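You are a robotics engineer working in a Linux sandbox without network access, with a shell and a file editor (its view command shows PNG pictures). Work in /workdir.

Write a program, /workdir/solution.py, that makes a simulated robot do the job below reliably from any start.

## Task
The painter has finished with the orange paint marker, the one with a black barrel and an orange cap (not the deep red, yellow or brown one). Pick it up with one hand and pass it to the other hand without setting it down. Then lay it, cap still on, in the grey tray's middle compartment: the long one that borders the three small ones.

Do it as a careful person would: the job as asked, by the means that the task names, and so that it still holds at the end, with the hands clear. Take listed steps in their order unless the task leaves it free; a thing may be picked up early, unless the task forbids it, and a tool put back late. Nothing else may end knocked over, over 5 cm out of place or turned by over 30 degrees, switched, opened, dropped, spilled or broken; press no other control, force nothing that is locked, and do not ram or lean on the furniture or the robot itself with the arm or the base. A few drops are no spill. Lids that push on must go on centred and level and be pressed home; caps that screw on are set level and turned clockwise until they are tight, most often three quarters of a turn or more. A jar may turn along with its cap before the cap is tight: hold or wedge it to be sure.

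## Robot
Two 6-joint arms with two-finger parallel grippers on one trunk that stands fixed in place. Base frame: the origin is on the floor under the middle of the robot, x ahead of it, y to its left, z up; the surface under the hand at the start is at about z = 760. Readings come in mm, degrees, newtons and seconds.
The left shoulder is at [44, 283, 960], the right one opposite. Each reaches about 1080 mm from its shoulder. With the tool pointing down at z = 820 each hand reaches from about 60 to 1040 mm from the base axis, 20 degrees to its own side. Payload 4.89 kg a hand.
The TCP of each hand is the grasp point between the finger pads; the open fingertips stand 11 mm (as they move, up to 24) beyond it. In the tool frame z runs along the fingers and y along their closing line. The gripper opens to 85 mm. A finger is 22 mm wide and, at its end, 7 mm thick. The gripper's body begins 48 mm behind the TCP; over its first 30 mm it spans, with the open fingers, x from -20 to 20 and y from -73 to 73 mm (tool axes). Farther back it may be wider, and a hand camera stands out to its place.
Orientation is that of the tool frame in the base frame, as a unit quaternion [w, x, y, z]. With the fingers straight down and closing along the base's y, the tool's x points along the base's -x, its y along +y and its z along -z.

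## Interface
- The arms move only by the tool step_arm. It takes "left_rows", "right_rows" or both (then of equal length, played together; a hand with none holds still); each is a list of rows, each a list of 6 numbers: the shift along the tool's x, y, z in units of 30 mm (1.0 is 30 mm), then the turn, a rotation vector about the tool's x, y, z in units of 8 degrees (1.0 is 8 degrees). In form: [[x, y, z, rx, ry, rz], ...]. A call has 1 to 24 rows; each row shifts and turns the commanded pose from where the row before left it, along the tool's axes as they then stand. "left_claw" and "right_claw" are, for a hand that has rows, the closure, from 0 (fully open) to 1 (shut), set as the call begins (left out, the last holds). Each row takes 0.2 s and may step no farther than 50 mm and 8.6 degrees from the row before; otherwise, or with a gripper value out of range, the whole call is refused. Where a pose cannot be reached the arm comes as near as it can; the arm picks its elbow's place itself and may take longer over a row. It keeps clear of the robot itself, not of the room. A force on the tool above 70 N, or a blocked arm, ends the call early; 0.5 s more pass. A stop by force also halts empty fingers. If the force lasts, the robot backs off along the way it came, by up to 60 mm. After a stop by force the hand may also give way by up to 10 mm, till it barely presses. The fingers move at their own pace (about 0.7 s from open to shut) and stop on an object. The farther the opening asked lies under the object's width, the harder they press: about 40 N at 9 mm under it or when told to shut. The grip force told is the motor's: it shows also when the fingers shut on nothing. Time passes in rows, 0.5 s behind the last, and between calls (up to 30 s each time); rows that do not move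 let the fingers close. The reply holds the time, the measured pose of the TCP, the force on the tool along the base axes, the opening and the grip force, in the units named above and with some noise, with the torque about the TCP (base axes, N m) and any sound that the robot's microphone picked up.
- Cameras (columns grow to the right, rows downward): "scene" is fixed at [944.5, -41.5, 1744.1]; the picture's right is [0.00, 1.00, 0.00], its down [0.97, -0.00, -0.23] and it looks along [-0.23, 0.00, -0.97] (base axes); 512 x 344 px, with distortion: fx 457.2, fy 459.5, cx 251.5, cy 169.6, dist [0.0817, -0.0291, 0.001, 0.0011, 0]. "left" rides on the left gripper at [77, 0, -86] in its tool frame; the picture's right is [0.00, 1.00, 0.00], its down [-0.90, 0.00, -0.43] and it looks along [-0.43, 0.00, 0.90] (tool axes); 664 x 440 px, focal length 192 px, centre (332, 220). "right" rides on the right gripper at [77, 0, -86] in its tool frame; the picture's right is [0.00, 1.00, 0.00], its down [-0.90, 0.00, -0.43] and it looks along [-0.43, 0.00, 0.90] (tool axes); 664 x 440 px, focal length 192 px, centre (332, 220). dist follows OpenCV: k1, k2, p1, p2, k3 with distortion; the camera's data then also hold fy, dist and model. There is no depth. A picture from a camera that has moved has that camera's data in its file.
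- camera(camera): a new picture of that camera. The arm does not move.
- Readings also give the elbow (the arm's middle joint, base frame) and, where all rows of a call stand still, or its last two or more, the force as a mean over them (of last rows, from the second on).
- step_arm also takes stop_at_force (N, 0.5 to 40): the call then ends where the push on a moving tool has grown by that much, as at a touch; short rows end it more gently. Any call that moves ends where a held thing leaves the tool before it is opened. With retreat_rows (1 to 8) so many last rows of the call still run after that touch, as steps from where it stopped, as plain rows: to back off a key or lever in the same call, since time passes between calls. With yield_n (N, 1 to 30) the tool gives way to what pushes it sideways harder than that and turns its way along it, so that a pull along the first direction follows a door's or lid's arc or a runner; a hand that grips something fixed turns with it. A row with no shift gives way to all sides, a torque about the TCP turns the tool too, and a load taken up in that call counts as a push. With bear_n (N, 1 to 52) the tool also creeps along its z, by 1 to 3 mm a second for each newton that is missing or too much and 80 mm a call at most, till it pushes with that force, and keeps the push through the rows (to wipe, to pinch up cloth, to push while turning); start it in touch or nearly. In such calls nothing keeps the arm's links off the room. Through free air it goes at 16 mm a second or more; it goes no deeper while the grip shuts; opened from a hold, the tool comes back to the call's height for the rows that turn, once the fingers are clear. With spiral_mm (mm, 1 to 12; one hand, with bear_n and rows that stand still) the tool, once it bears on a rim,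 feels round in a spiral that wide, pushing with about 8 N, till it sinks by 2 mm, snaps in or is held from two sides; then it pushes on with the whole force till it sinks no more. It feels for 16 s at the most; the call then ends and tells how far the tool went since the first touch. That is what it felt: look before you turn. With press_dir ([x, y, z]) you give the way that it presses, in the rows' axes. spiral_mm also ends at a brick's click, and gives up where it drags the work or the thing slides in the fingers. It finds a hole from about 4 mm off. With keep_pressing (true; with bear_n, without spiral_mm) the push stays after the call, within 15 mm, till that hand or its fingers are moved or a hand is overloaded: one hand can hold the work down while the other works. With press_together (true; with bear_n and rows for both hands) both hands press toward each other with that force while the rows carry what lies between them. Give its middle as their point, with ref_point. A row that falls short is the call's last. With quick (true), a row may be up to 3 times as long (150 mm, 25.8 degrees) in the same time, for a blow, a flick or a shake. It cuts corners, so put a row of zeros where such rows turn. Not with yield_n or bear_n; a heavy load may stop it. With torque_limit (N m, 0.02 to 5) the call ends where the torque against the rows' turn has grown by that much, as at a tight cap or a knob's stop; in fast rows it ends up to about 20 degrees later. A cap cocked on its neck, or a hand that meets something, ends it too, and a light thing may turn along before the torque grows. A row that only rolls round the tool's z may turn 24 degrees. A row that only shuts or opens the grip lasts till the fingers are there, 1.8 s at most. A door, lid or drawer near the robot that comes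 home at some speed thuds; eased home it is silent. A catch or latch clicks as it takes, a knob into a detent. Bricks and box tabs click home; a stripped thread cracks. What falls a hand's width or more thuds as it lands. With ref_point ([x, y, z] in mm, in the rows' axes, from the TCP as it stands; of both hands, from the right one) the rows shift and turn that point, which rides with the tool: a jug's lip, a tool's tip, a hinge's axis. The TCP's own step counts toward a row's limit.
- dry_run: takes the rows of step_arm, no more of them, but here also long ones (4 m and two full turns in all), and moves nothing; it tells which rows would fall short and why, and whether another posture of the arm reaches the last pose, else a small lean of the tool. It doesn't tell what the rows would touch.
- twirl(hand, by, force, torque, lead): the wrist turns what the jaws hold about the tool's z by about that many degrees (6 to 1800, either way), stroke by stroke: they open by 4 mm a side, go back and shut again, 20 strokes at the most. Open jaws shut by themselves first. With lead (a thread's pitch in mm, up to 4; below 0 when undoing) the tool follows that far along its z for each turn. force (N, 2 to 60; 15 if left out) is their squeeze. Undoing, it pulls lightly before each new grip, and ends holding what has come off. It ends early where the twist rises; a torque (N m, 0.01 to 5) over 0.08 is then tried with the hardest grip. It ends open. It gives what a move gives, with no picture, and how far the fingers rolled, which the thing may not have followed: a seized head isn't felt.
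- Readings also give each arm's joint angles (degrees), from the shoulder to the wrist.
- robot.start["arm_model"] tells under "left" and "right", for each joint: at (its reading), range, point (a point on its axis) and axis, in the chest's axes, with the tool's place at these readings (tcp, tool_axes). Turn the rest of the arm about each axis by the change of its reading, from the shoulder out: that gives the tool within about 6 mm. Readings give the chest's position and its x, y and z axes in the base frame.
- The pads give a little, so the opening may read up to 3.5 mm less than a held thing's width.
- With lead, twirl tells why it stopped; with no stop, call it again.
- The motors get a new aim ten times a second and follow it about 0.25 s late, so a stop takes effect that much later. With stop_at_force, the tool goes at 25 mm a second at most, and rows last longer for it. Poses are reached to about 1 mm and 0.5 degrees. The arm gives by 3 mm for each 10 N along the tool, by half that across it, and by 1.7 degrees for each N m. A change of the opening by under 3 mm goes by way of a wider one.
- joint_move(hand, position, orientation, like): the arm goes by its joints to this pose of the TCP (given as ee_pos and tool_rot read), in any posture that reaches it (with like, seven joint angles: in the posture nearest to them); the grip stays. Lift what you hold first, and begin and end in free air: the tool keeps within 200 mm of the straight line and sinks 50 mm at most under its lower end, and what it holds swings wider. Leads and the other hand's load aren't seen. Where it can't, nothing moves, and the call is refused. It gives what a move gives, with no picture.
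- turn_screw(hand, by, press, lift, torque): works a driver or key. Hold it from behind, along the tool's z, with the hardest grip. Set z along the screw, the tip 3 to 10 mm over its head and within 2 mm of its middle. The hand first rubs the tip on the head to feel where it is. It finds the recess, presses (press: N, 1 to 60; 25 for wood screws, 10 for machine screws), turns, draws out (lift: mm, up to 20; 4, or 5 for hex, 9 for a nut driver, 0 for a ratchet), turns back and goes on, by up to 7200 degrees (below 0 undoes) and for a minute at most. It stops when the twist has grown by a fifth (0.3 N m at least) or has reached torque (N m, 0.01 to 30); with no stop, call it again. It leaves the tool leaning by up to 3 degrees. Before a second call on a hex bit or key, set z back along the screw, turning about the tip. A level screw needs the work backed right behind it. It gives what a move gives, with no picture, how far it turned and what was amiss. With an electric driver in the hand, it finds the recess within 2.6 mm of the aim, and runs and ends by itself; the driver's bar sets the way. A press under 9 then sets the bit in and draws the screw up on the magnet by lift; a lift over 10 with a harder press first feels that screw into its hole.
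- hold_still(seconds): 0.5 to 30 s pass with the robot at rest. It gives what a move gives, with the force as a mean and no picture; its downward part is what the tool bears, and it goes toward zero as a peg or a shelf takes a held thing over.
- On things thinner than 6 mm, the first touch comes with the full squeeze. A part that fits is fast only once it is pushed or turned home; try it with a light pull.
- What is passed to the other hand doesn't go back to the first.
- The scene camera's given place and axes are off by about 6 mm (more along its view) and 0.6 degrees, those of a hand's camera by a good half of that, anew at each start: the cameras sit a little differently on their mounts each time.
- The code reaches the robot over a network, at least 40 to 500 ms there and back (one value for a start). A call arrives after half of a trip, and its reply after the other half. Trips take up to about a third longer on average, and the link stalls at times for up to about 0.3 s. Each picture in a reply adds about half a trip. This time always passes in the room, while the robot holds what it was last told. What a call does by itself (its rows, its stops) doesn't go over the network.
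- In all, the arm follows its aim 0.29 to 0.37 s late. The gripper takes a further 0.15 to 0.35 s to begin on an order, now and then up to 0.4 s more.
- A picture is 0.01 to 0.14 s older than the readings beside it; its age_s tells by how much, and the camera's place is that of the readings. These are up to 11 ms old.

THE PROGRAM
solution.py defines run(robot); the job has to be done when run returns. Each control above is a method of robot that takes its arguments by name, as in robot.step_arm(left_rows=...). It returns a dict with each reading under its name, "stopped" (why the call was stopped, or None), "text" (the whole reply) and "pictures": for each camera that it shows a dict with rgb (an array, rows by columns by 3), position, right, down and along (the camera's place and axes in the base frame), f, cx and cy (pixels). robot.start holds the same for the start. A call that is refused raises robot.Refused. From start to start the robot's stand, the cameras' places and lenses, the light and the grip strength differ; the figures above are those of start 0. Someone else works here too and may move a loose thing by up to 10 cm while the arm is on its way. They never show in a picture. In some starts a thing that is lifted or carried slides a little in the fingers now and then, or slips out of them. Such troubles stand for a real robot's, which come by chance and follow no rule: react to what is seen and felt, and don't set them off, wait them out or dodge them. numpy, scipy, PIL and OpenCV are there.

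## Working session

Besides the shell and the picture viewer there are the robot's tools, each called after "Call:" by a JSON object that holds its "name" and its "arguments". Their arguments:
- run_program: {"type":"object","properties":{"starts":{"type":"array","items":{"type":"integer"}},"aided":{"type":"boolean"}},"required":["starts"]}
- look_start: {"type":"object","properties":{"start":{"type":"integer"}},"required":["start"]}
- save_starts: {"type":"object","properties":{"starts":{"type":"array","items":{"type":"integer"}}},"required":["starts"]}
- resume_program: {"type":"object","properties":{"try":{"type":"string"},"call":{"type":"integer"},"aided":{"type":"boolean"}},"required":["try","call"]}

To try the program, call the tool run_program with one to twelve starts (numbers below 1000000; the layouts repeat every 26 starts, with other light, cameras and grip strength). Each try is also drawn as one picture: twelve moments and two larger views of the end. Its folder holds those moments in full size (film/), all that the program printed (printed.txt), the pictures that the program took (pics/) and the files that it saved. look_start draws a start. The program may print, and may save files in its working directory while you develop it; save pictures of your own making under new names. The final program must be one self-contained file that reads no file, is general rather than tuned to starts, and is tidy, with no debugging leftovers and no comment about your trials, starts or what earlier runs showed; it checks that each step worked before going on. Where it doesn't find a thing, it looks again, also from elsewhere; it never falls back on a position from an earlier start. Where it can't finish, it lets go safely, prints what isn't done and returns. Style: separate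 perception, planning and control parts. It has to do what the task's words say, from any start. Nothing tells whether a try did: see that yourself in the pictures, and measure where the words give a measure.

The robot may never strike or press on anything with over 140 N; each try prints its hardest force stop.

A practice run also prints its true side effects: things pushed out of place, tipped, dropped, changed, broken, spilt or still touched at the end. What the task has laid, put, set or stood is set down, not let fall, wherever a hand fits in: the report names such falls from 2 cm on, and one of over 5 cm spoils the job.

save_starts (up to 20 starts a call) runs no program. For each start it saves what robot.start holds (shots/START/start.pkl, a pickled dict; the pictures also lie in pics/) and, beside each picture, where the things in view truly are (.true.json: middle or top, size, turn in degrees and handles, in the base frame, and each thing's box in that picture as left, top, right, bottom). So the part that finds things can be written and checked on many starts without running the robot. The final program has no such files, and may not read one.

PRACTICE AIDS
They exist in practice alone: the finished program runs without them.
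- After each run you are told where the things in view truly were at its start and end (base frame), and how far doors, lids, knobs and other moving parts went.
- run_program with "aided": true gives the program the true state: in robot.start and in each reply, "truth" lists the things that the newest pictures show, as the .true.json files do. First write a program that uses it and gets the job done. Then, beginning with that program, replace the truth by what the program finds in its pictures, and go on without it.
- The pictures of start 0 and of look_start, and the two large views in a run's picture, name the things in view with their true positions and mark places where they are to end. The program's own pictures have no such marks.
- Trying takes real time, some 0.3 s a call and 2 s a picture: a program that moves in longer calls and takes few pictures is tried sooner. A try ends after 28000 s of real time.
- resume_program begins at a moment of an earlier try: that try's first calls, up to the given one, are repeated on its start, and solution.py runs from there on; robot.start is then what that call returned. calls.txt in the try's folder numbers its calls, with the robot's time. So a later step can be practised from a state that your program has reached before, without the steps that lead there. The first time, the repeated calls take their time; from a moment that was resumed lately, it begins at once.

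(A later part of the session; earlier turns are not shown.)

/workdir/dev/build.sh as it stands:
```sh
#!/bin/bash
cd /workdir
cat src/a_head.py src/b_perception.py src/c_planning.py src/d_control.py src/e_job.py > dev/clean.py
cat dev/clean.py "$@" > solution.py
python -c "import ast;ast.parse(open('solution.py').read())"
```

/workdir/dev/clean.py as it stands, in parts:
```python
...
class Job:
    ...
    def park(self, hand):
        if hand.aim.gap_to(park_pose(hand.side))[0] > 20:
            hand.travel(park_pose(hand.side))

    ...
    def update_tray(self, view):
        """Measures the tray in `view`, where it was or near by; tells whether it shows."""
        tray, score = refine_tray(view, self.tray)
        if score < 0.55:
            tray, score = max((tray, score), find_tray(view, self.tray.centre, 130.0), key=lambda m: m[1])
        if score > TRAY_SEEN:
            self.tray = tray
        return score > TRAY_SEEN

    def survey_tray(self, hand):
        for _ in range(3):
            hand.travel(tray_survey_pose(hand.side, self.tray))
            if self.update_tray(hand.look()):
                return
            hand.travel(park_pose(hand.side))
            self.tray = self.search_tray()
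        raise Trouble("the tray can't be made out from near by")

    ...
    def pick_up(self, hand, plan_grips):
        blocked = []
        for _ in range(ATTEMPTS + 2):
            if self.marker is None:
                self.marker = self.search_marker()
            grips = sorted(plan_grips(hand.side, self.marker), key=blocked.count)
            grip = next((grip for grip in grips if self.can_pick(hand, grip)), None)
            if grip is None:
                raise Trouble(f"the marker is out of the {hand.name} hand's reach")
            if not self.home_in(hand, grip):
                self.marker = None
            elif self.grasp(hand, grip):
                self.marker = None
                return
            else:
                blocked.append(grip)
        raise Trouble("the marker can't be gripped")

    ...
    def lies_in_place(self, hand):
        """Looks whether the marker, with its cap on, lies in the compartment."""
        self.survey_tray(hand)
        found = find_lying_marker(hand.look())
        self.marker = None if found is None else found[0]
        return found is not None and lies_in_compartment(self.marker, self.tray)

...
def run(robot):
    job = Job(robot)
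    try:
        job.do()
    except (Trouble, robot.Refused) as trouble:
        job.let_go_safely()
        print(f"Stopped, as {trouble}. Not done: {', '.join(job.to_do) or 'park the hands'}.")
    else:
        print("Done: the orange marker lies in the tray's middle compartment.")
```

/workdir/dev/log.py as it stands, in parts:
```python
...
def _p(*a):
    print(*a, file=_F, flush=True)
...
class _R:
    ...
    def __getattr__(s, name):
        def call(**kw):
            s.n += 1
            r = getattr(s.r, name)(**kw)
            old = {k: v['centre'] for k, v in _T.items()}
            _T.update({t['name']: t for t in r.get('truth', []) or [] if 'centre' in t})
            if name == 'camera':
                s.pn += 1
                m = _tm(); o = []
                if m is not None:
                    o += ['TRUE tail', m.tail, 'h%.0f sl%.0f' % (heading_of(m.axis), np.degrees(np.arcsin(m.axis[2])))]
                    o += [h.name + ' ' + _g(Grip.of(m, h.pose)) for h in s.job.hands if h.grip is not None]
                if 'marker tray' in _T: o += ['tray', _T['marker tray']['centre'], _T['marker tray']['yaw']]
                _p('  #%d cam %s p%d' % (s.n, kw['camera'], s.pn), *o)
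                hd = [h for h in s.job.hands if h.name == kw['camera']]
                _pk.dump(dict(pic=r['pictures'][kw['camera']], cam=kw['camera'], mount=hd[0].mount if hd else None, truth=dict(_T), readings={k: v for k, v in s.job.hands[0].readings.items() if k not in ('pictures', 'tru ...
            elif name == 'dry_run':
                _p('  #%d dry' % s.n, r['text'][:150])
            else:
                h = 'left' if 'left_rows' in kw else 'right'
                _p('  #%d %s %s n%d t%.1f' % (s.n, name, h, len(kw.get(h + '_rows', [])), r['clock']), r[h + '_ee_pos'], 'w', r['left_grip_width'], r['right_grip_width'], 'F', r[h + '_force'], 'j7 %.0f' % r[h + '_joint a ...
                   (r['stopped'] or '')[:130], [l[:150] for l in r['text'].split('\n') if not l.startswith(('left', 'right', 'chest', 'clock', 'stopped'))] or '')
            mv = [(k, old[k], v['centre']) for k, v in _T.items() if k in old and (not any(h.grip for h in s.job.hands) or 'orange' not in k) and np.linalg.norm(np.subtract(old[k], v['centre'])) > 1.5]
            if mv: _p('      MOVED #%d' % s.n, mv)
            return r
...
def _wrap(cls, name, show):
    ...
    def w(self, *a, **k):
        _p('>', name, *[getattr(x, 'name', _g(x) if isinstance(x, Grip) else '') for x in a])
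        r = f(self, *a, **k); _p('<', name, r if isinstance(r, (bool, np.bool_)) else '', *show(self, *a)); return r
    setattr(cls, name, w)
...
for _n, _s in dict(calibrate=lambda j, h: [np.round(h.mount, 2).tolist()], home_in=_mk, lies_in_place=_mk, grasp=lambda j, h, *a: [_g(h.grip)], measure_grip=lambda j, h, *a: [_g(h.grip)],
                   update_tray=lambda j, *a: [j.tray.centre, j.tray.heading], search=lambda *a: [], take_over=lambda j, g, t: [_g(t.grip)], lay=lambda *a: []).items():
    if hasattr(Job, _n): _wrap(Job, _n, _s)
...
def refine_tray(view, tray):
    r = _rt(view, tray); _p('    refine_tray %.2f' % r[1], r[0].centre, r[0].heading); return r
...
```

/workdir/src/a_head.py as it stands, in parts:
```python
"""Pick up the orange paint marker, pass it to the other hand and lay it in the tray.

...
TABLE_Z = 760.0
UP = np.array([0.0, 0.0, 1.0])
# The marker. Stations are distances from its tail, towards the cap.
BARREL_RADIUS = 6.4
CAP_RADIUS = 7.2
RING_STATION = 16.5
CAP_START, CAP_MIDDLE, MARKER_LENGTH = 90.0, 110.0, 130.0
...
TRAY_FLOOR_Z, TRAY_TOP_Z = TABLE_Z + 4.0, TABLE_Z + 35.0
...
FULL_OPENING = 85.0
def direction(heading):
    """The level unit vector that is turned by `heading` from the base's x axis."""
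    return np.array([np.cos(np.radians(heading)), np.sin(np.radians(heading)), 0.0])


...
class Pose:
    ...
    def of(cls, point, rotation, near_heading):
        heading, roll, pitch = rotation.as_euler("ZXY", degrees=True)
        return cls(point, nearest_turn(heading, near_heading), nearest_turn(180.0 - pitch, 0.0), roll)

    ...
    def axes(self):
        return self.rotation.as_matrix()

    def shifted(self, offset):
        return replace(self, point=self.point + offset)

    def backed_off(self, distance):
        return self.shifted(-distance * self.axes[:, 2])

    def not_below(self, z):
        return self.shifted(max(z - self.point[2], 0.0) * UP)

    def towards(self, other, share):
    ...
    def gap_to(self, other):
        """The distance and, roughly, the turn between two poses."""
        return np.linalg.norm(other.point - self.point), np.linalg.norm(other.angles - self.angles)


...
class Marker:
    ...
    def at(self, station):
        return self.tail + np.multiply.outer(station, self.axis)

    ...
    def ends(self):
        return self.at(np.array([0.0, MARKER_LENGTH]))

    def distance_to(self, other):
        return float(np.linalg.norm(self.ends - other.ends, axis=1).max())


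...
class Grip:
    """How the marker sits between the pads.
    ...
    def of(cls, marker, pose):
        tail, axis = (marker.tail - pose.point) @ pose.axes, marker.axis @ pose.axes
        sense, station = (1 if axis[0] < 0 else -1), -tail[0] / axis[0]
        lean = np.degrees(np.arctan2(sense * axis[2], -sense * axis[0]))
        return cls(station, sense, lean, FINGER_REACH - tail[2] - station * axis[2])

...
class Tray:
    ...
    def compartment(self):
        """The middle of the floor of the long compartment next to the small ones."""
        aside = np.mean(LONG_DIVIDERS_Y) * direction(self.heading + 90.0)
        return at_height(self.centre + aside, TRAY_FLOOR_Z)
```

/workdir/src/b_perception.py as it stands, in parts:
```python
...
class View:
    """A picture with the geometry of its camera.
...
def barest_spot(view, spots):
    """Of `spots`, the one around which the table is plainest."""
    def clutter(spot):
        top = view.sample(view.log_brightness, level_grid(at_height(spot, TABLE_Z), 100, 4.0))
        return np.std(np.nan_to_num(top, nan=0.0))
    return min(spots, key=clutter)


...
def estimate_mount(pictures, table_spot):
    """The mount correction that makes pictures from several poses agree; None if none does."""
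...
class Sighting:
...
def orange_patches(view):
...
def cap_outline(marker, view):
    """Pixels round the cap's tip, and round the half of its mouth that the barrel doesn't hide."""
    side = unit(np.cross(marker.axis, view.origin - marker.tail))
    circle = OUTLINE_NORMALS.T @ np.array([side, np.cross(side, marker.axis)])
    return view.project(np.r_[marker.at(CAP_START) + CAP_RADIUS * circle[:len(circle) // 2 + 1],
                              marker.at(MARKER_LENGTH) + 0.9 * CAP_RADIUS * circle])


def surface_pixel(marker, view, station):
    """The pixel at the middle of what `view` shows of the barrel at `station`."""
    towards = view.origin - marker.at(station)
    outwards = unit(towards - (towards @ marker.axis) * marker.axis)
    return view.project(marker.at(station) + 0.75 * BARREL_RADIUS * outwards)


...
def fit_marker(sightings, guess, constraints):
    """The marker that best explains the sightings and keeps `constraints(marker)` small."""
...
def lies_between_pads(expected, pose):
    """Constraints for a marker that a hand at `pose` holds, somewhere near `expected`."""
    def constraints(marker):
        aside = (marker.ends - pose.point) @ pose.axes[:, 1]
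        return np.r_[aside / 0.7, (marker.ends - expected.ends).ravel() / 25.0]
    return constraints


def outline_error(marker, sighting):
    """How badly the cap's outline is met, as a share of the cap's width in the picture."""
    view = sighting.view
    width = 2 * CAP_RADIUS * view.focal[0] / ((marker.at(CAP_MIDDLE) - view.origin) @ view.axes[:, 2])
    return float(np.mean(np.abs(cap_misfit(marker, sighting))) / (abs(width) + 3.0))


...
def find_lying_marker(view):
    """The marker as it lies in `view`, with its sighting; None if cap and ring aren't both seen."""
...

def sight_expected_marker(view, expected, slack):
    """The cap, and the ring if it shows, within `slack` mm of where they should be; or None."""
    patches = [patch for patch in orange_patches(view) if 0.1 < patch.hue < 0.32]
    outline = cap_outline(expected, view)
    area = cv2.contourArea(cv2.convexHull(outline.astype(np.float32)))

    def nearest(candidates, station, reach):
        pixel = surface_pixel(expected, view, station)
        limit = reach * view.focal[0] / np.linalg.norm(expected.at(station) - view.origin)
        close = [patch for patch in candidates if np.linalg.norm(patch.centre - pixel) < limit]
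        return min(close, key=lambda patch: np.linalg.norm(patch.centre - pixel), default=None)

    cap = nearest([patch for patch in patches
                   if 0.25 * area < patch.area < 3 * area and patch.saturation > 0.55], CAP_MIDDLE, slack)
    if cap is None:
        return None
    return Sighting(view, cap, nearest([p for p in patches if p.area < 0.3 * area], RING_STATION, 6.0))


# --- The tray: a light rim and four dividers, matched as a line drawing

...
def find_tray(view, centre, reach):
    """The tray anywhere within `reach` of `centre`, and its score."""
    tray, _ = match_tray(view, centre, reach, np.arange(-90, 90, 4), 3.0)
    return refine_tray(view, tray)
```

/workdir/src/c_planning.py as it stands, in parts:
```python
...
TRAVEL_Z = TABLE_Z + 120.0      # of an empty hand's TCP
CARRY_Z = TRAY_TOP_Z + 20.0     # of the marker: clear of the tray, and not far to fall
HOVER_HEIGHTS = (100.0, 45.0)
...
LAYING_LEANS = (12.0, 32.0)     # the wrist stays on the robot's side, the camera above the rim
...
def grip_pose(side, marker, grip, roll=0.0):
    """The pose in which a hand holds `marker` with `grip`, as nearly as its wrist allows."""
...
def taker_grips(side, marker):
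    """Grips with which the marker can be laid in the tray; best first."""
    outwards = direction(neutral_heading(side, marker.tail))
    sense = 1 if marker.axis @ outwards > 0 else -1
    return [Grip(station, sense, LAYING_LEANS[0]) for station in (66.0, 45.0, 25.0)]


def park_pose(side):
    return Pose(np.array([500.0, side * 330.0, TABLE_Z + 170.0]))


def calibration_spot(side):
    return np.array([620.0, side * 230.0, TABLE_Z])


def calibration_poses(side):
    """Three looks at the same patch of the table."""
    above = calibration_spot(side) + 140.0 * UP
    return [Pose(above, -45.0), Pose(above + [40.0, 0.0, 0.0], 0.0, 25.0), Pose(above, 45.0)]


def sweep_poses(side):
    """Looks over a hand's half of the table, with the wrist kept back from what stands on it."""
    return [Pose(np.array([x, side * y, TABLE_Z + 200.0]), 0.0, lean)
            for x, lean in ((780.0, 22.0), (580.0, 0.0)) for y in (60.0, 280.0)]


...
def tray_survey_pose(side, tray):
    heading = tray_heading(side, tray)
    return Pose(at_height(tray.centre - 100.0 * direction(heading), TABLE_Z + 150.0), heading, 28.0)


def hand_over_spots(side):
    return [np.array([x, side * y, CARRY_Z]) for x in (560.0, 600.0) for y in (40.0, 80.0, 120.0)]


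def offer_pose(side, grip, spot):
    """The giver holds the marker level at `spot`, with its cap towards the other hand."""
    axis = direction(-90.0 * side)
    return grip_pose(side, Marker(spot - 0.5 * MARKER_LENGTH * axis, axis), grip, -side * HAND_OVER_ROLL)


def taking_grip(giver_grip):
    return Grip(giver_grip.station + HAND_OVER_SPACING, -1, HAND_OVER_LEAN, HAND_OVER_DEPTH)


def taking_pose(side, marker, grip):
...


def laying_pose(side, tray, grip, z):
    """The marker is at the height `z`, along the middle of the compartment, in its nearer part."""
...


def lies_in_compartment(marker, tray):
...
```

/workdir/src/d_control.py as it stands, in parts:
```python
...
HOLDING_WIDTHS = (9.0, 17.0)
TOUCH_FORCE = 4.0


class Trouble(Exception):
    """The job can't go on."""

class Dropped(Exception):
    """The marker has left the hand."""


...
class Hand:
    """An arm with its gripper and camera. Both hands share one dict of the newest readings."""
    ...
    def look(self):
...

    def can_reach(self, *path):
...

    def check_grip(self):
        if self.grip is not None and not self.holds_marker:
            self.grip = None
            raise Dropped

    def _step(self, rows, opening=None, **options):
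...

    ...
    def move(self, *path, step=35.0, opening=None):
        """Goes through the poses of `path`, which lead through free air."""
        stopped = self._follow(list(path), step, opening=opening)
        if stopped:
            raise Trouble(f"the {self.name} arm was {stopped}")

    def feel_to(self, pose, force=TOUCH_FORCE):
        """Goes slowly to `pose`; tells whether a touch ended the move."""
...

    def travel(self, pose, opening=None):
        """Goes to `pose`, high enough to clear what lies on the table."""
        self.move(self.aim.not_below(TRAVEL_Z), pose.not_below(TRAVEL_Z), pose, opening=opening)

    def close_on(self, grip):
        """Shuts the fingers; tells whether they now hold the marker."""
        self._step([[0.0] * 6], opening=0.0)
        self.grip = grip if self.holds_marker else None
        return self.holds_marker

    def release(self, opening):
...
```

```bash
cd /workdir; python - <<'EOF'
p='src/a_head.py'; s=open(p).read()
s=s.replace('''    def not_below(self, z):
        return self.shifted(max(z - self.point[2], 0.0) * UP)
''','''    def withdrawn_to(self, z):
        """Raised to the height `z` at least, in the plane of the pads."""
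        closing = self.axes[:, 1]
        way = UP - closing[2] * closing
        return self.shifted(way * max(z - self.point[2], 0.0) / way[2])
''')
s=s.replace("BARREL_RADIUS = 6.4","BARREL_RADIUS = 6.1")
open(p,'w').write(s)

p='src/b_perception.py'; s=open(p).read()
a=s.index('def sight_expected_marker'); b=s.index('# --- The tray: a light rim')
s=s[:a]+'''def patch_near(view, patches, marker, station, slack):
    """The patch that lies within `slack` mm of where `view` should show `station`; or None."""
    pixel = surface_pixel(marker, view, station)
    limit = slack * view.focal[0] / np.linalg.norm(marker.at(station) - view.origin)
    close = [patch for patch in patches if np.linalg.norm(patch.centre - pixel) < limit]
    return min(close, key=lambda patch: np.linalg.norm(patch.centre - pixel), default=None)


def shows_marker_at(view, marker):
    """Whether the ring or the cap is where it should be. The gripper may hide either."""
    patches = [patch for patch in orange_patches(view) if not patch.fringe]
    return any(patch_near(view, patches, marker, station, slack) is not None
               for station, slack in ((RING_STATION, 6.0), (CAP_MIDDLE, 10.0)))


def find_held_marker(view, expected, pose):
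    """The marker in a hand at `pose`, where it may have slid from `expected`; or None."""
    patches = [patch for patch in orange_patches(view) if 0.1 < patch.hue < 0.32]
    area = cv2.contourArea(cv2.convexHull(cap_outline(expected, view).astype(np.float32)))
    caps = [patch for patch in patches if 0.2 * area < patch.area < 5 * area and patch.saturation > 0.55]
    cap = patch_near(view, caps, expected, CAP_MIDDLE, 60.0)
    if cap is None:
        return None
    sighting = Sighting(view, cap)
    marker = fit_marker([sighting], expected, lies_between_pads(expected, pose))
    return marker if outline_error(marker, sighting) < 0.12 else None


'''+s[b:]
open(p,'w').write(s)

p='src/c_planning.py'; s=open(p).read()
s=s.replace('''    return [Grip(station, sense, LAYING_LEANS[0]) for station in (66.0, 45.0, 25.0)]''','''    return [Grip(MARKER_LENGTH / 2 - sense * offset, sense, LAYING_LEANS[0]) for offset in (7, -10, 45)]''')
open(p,'w').write(s)

p='src/d_control.py'; s=open(p).read()
s=s.replace('''TOUCH_FORCE = 4.0
''','''TOUCH_FORCE = 4.0
# Fingers that shut in one go would flick the marker's far end against its neighbours.
CLOSING_STEPS = (2 * BARREL_RADIUS + 3.3, 2 * BARREL_RADIUS + 0.1, 2 * BARREL_RADIUS - 3.1, 0.0)
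''')
s=s.replace('''class Dropped(Exception):
    """The marker has left the hand."""
''','''class Setback(Exception):
    """A step went wrong, and may be tried again."""
''')
s=s.replace("            raise Dropped\n","            raise Setback(f\"the marker slipped out of the {self.name} hand\")\n")
s=s.replace('raise Trouble(f"the {self.name} arm was {stopped}")','raise Setback(f"the {self.name} arm was {stopped}")')
s=s.replace("self.move(self.aim.not_below(TRAVEL_Z), pose.not_below(TRAVEL_Z), pose, opening=opening)","self.move(self.aim.withdrawn_to(TRAVEL_Z), pose.withdrawn_to(TRAVEL_Z), pose, opening=opening)")
s=s.replace('''        self._step([[0.0] * 6], opening=0.0)
''','''        for opening in CLOSING_STEPS:
            self._step([[0.0] * 6], opening=opening)
''')
open(p,'w').write(s)
EOF
cat > src/e_job.py <<'EOF'


# ----------------------------------------------------------------------------------------------
# The job
# ----------------------------------------------------------------------------------------------

ATTEMPTS = 12
PICK_OPENING, TAKING_OPENING, RELEASE_OPENING = 28.0, 34.0, 18.0
TRAY_SEEN, TRAY_WELL_SEEN = 0.42, 0.55
WORKSPACE_CENTRE, WORKSPACE_REACH = np.array([750.0, 0.0, TABLE_Z]), 420.0


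class Job:
    def __init__(self, robot):
        self.robot = robot
        readings = dict(robot.start)
        self.hands = [Hand(robot, name, readings) for name in ("left", "right")]
        self.marker = None      # where it lies, while that is known
        self.tray = None
        self.failed_grips = []
        self.to_do = ["pass the marker from hand to hand", "lay it in the tray", "take the hands away"]

    def do(self):
        for hand in self.hands:
            self.calibrate(hand)
        self.tray, self.marker = self.search_tray(), self.search_marker()
        giver, taker = self.hands if self.marker.tail[1] > self.tray.centre[1] else self.hands[::-1]
        self.survey_tray(taker)
        self.keep_trying(self.pick_and_pass, giver, taker)
        self.keep_trying(self.put_away, taker)
        self.keep_trying(self.park_free_hands)

    def keep_trying(self, step, *hands):
        for _ in range(ATTEMPTS):
            try:
                if step(*hands):
                    self.to_do.pop(0)
                    return
            except Setback as setback:
                print(f"Trying again, as {setback}.")
        raise Trouble(f"{ATTEMPTS} attempts failed")

    def park_free_hands(self):
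        for hand in self.hands:
            if hand.grip is None:
                hand.park()
        return True

    # --- Looking

    def scene(self):
        return View(self.robot.camera(camera="scene")["pictures"]["scene"], False)

    def calibrate(self, hand):
        pictures = []
        for pose in calibration_poses(hand.side):
            hand.travel(pose, FULL_OPENING)
            pictures.append(hand.look().picture)
        mount = estimate_mount(pictures, calibration_spot(hand.side))
        if mount is not None:
            hand.mount = mount

    def views_of_table(self):
        """The fixed camera's view, then one after another from the free hands, and all once more."""
        for _ in range(2):
            self.park_free_hands()
            yield self.scene()
            for hand in [hand for hand in self.hands if hand.grip is None]:
                for pose in sweep_poses(hand.side):
                    hand.travel(pose, FULL_OPENING)
                    yield hand.look()
                hand.park()

    def search_marker(self):
        for view in self.views_of_table():
            found = find_lying_marker(view)
            if found is not None:
                self.park_free_hands()
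                return found[0]
        raise Trouble("the orange marker is nowhere to be seen")

    def search_tray(self):
        for view in self.views_of_table():
            tray, score = find_tray(view, WORKSPACE_CENTRE, WORKSPACE_REACH)
            if score > TRAY_SEEN:
                self.park_free_hands()
                return tray
        raise Trouble("the tray is nowhere to be seen")

    def update_tray(self, view):
        """Measures the tray in `view`, where it was or near by; tells whether it shows."""
        tray, score = refine_tray(view, self.tray)
        if score < TRAY_WELL_SEEN:
            tray, score = max((tray, score), find_tray(view, self.tray.centre, 130.0), key=lambda m: m[1])
        if score > TRAY_SEEN:
            self.tray = tray
        return score > TRAY_SEEN

    def survey_tray(self, hand):
        """Measures the tray from near by, and returns the view."""
        for _ in range(3):
            hand.travel(tray_survey_pose(hand.side, self.tray))
            view = hand.look()
            if self.update_tray(view):
                return view
            hand.park()
            self.tray = self.search_tray()
        raise Trouble("the tray can't be made out from near by")

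    def measure_grip(self, holder, view):
        """Updates how the marker sits in `holder`; tells whether `view` shows it there."""
        holder.check_grip()
        marker = find_held_marker(view, holder.grip.marker(holder.pose), holder.pose)
        if marker is not None:
            holder.grip = Grip.of(marker, holder.pose)
        return marker is not None

    # --- Picking up

    def choose_grip(self, hand, plan_grips):
        for grip in sorted(plan_grips(hand.side, self.marker), key=self.failed_grips.count):
            pose = grip_pose(hand.side, self.marker, grip)
            if hand.can_reach(pose.withdrawn_to(pose.point[2] + HOVER_HEIGHTS[0]), pose):
                return grip
        raise Trouble(f"the marker is out of the {hand.name} hand's reach")

    def home_in(self, hand, plan_grips):
        """Comes down over the marker, measuring it on the way. Returns the grip to take."""
        self.marker = self.marker or self.search_marker()
        grip, sightings = self.choose_grip(hand, plan_grips), []
        for height in HOVER_HEIGHTS:
            pose = grip_pose(hand.side, self.marker, grip)
            if sightings:
                hand.move(pose.withdrawn_to(pose.point[2] + height), step=20.0, opening=PICK_OPENING)
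            else:
                hand.travel(pose.withdrawn_to(pose.point[2] + height), FULL_OPENING)
            expected = self.marker
            self.marker, sighting = find_lying_marker(hand.look()) or (None, None)
            if self.marker is None or self.marker.distance_to(expected) > (15.0 if sightings else 40.0):
                raise Setback("the marker isn't where it was seen")
            sightings.append(sighting)
            self.marker = fit_marker(sightings, self.marker, lies_on_table)
        return grip

    def grasp(self, hand, grip):
        """Feels down till the fingertips touch what the marker lies on, shuts them and lifts."""
        marker = self.marker
        pose = grip_pose(hand.side, marker, replace(grip, depth=12.0))
        hand.move(pose.withdrawn_to(pose.point[2] + 32.0), step=15.0)
        if hand.feel_to(pose):
            hand.move(hand.aim.shifted(1.0 * UP))
        reached = Grip.of(marker, hand.pose)
        if reached.depth < 1.0:
            self.failed_grips.append(grip)
            raise Setback("something is in the fingers' way")
        if not shows_marker_at(hand.look(), marker):
            raise Setback("the marker isn't between the fingers")
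        if not hand.close_on(reached):
            hand.release(PICK_OPENING)
            self.failed_grips.append(grip)
            raise Setback("the fingers missed the marker")
        self.marker = None
        hand.move(hand.aim.withdrawn_to(hand.aim.point[2] + CARRY_Z - marker.ends[:, 2].min()), step=12.0)

    # --- Passing

    def pick_and_pass(self, giver, taker):
        if taker.grip is None:
            taker.park()
            if giver.grip is None:
                self.grasp(giver, self.home_in(giver, giver_grips))
            table = View(self.robot.start["pictures"]["scene"], False)
            spot = barest_spot(table, hand_over_spots(giver.side))
            giver.move(offer_pose(giver.side, giver.grip, spot), step=30.0)
            self.take_hold(giver, taker)
        giver.release(TAKING_OPENING)
        taker.check_grip()
        giver.park()
        return True

    def take_hold(self, giver, taker):
        def target():
            return taking_pose(taker.side, giver.grip.marker(giver.pose), taking_grip(giver.grip))

        taker.travel(target().backed_off(120.0), TAKING_OPENING)
        for distance in (70.0, 35.0):
            taker.move(target().backed_off(distance), step=20.0)
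            if not self.measure_grip(giver, taker.look()):
                raise Setback("the cap doesn't show where it should be")
        taker.move(target().backed_off(28.0))
        taker.feel_to(target())
        giver.check_grip()
        grip = Grip.of(giver.grip.marker(giver.pose), taker.pose)
        if grip.depth < 3.0 or not taker.close_on(grip):
            taker.release(TAKING_OPENING)
            raise Setback(f"the {taker.name} hand didn't get hold of the marker")

    # --- Laying down

    def put_away(self, hand):
        if hand.grip is None:
            if self.lies_in_place(hand):
                return True
            grip = self.home_in(hand, taker_grips)
            if lies_in_compartment(self.marker, self.tray):
                return True
            self.grasp(hand, grip)
        self.align_over_compartment(hand)
        self.lay(hand)
        return self.lies_in_place(hand)

    def align_over_compartment(self, hand):
        def target():
            return laying_pose(hand.side, self.tray, hand.grip, CARRY_Z)

        self.measure_grip(hand, hand.look())
        hand.move(target().shifted(-130.0 * direction(target().heading)), target(), step=30.0)
        for _ in range(5):
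            view = hand.look()
            self.measure_grip(hand, view)
            if not self.update_tray(view):
                self.survey_tray(hand)
                hand.travel(target())
                continue
            distance, turn = hand.pose.gap_to(target())
            if distance < 7.0 and turn < 4.0:
                return
            hand.move(target(), step=20.0)
        raise Setback("the hand doesn't get over the compartment")

    def lay(self, hand):
        above = laying_pose(hand.side, self.tray, hand.grip, CARRY_Z)
        hand.move(above.shifted(-4.0 * UP))
        hand.feel_to(laying_pose(hand.side, self.tray, hand.grip, TRAY_FLOOR_Z))
        if hand.grip.marker(hand.pose).at(MARKER_LENGTH / 2)[2] > TRAY_FLOOR_Z + CAP_RADIUS + 15.0:
            hand.move(above, step=12.0)
            raise Setback("the hand met something above the compartment's floor")
        hand.release(RELEASE_OPENING)
        hand.move(above, step=12.0)

    def lies_in_place(self, hand):
        """Looks whether the marker, with its cap on, lies in the compartment."""
        self.marker, _ = find_lying_marker(self.survey_tray(hand)) or (None, None)
        return self.marker is not None and lies_in_compartment(self.marker, self.tray)

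    # --- Giving up

    def let_go_safely(self):
        """Takes both hands out of the way; one that holds the marker sets it down first."""
        for hand in sorted(self.hands, key=lambda hand: hand.grip is not None):
            try:
                if hand.grip is not None:
                    height = hand.grip.marker(hand.pose).ends[:, 2].min() - TABLE_Z
                    hand.feel_to(hand.aim.shifted(-height * UP))
                    hand.release(RELEASE_OPENING)
                hand.park()
            except (Setback, self.robot.Refused) as setback:
                print(f"The {hand.name} hand didn't get clear, as {setback}.")


def run(robot):
    job = Job(robot)
    try:
        job.do()
    except (Trouble, Setback, robot.Refused) as trouble:
        job.let_go_safely()
        print(f"Stopped, as {trouble}. Not done: {', '.join(job.to_do)}.")
    else:
        print("Done: the orange marker lies in the tray's middle compartment.")
EOF
python - <<'EOF'
p='/workdir/src/d_control.py'; s=open(p).read()
s=s.replace('''    def close_on(self, grip):''','''    def park(self):
        if self.aim.gap_to(park_pose(self.side))[0] > 20.0:
            self.travel(park_pose(self.side))

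    def close_on(self, grip):''')
open(p,'w').write(s)
p='/workdir/dev/log.py'; s=open(p).read()
s=s.replace("search=lambda *a: [], take_over=","search_marker=lambda *a: [], search_tray=lambda *a: [], take_hold=")
s=s.replace("r = f(self, *a, **k); _p('<'","try: r = f(self, *a, **k)\n        except Exception as e: _p('<! ', name, repr(e)); raise\n        _p('<'")
open(p,'w').write(s)
EOF
dev/build.sh dev/log.py
```

```text
(no output)
```

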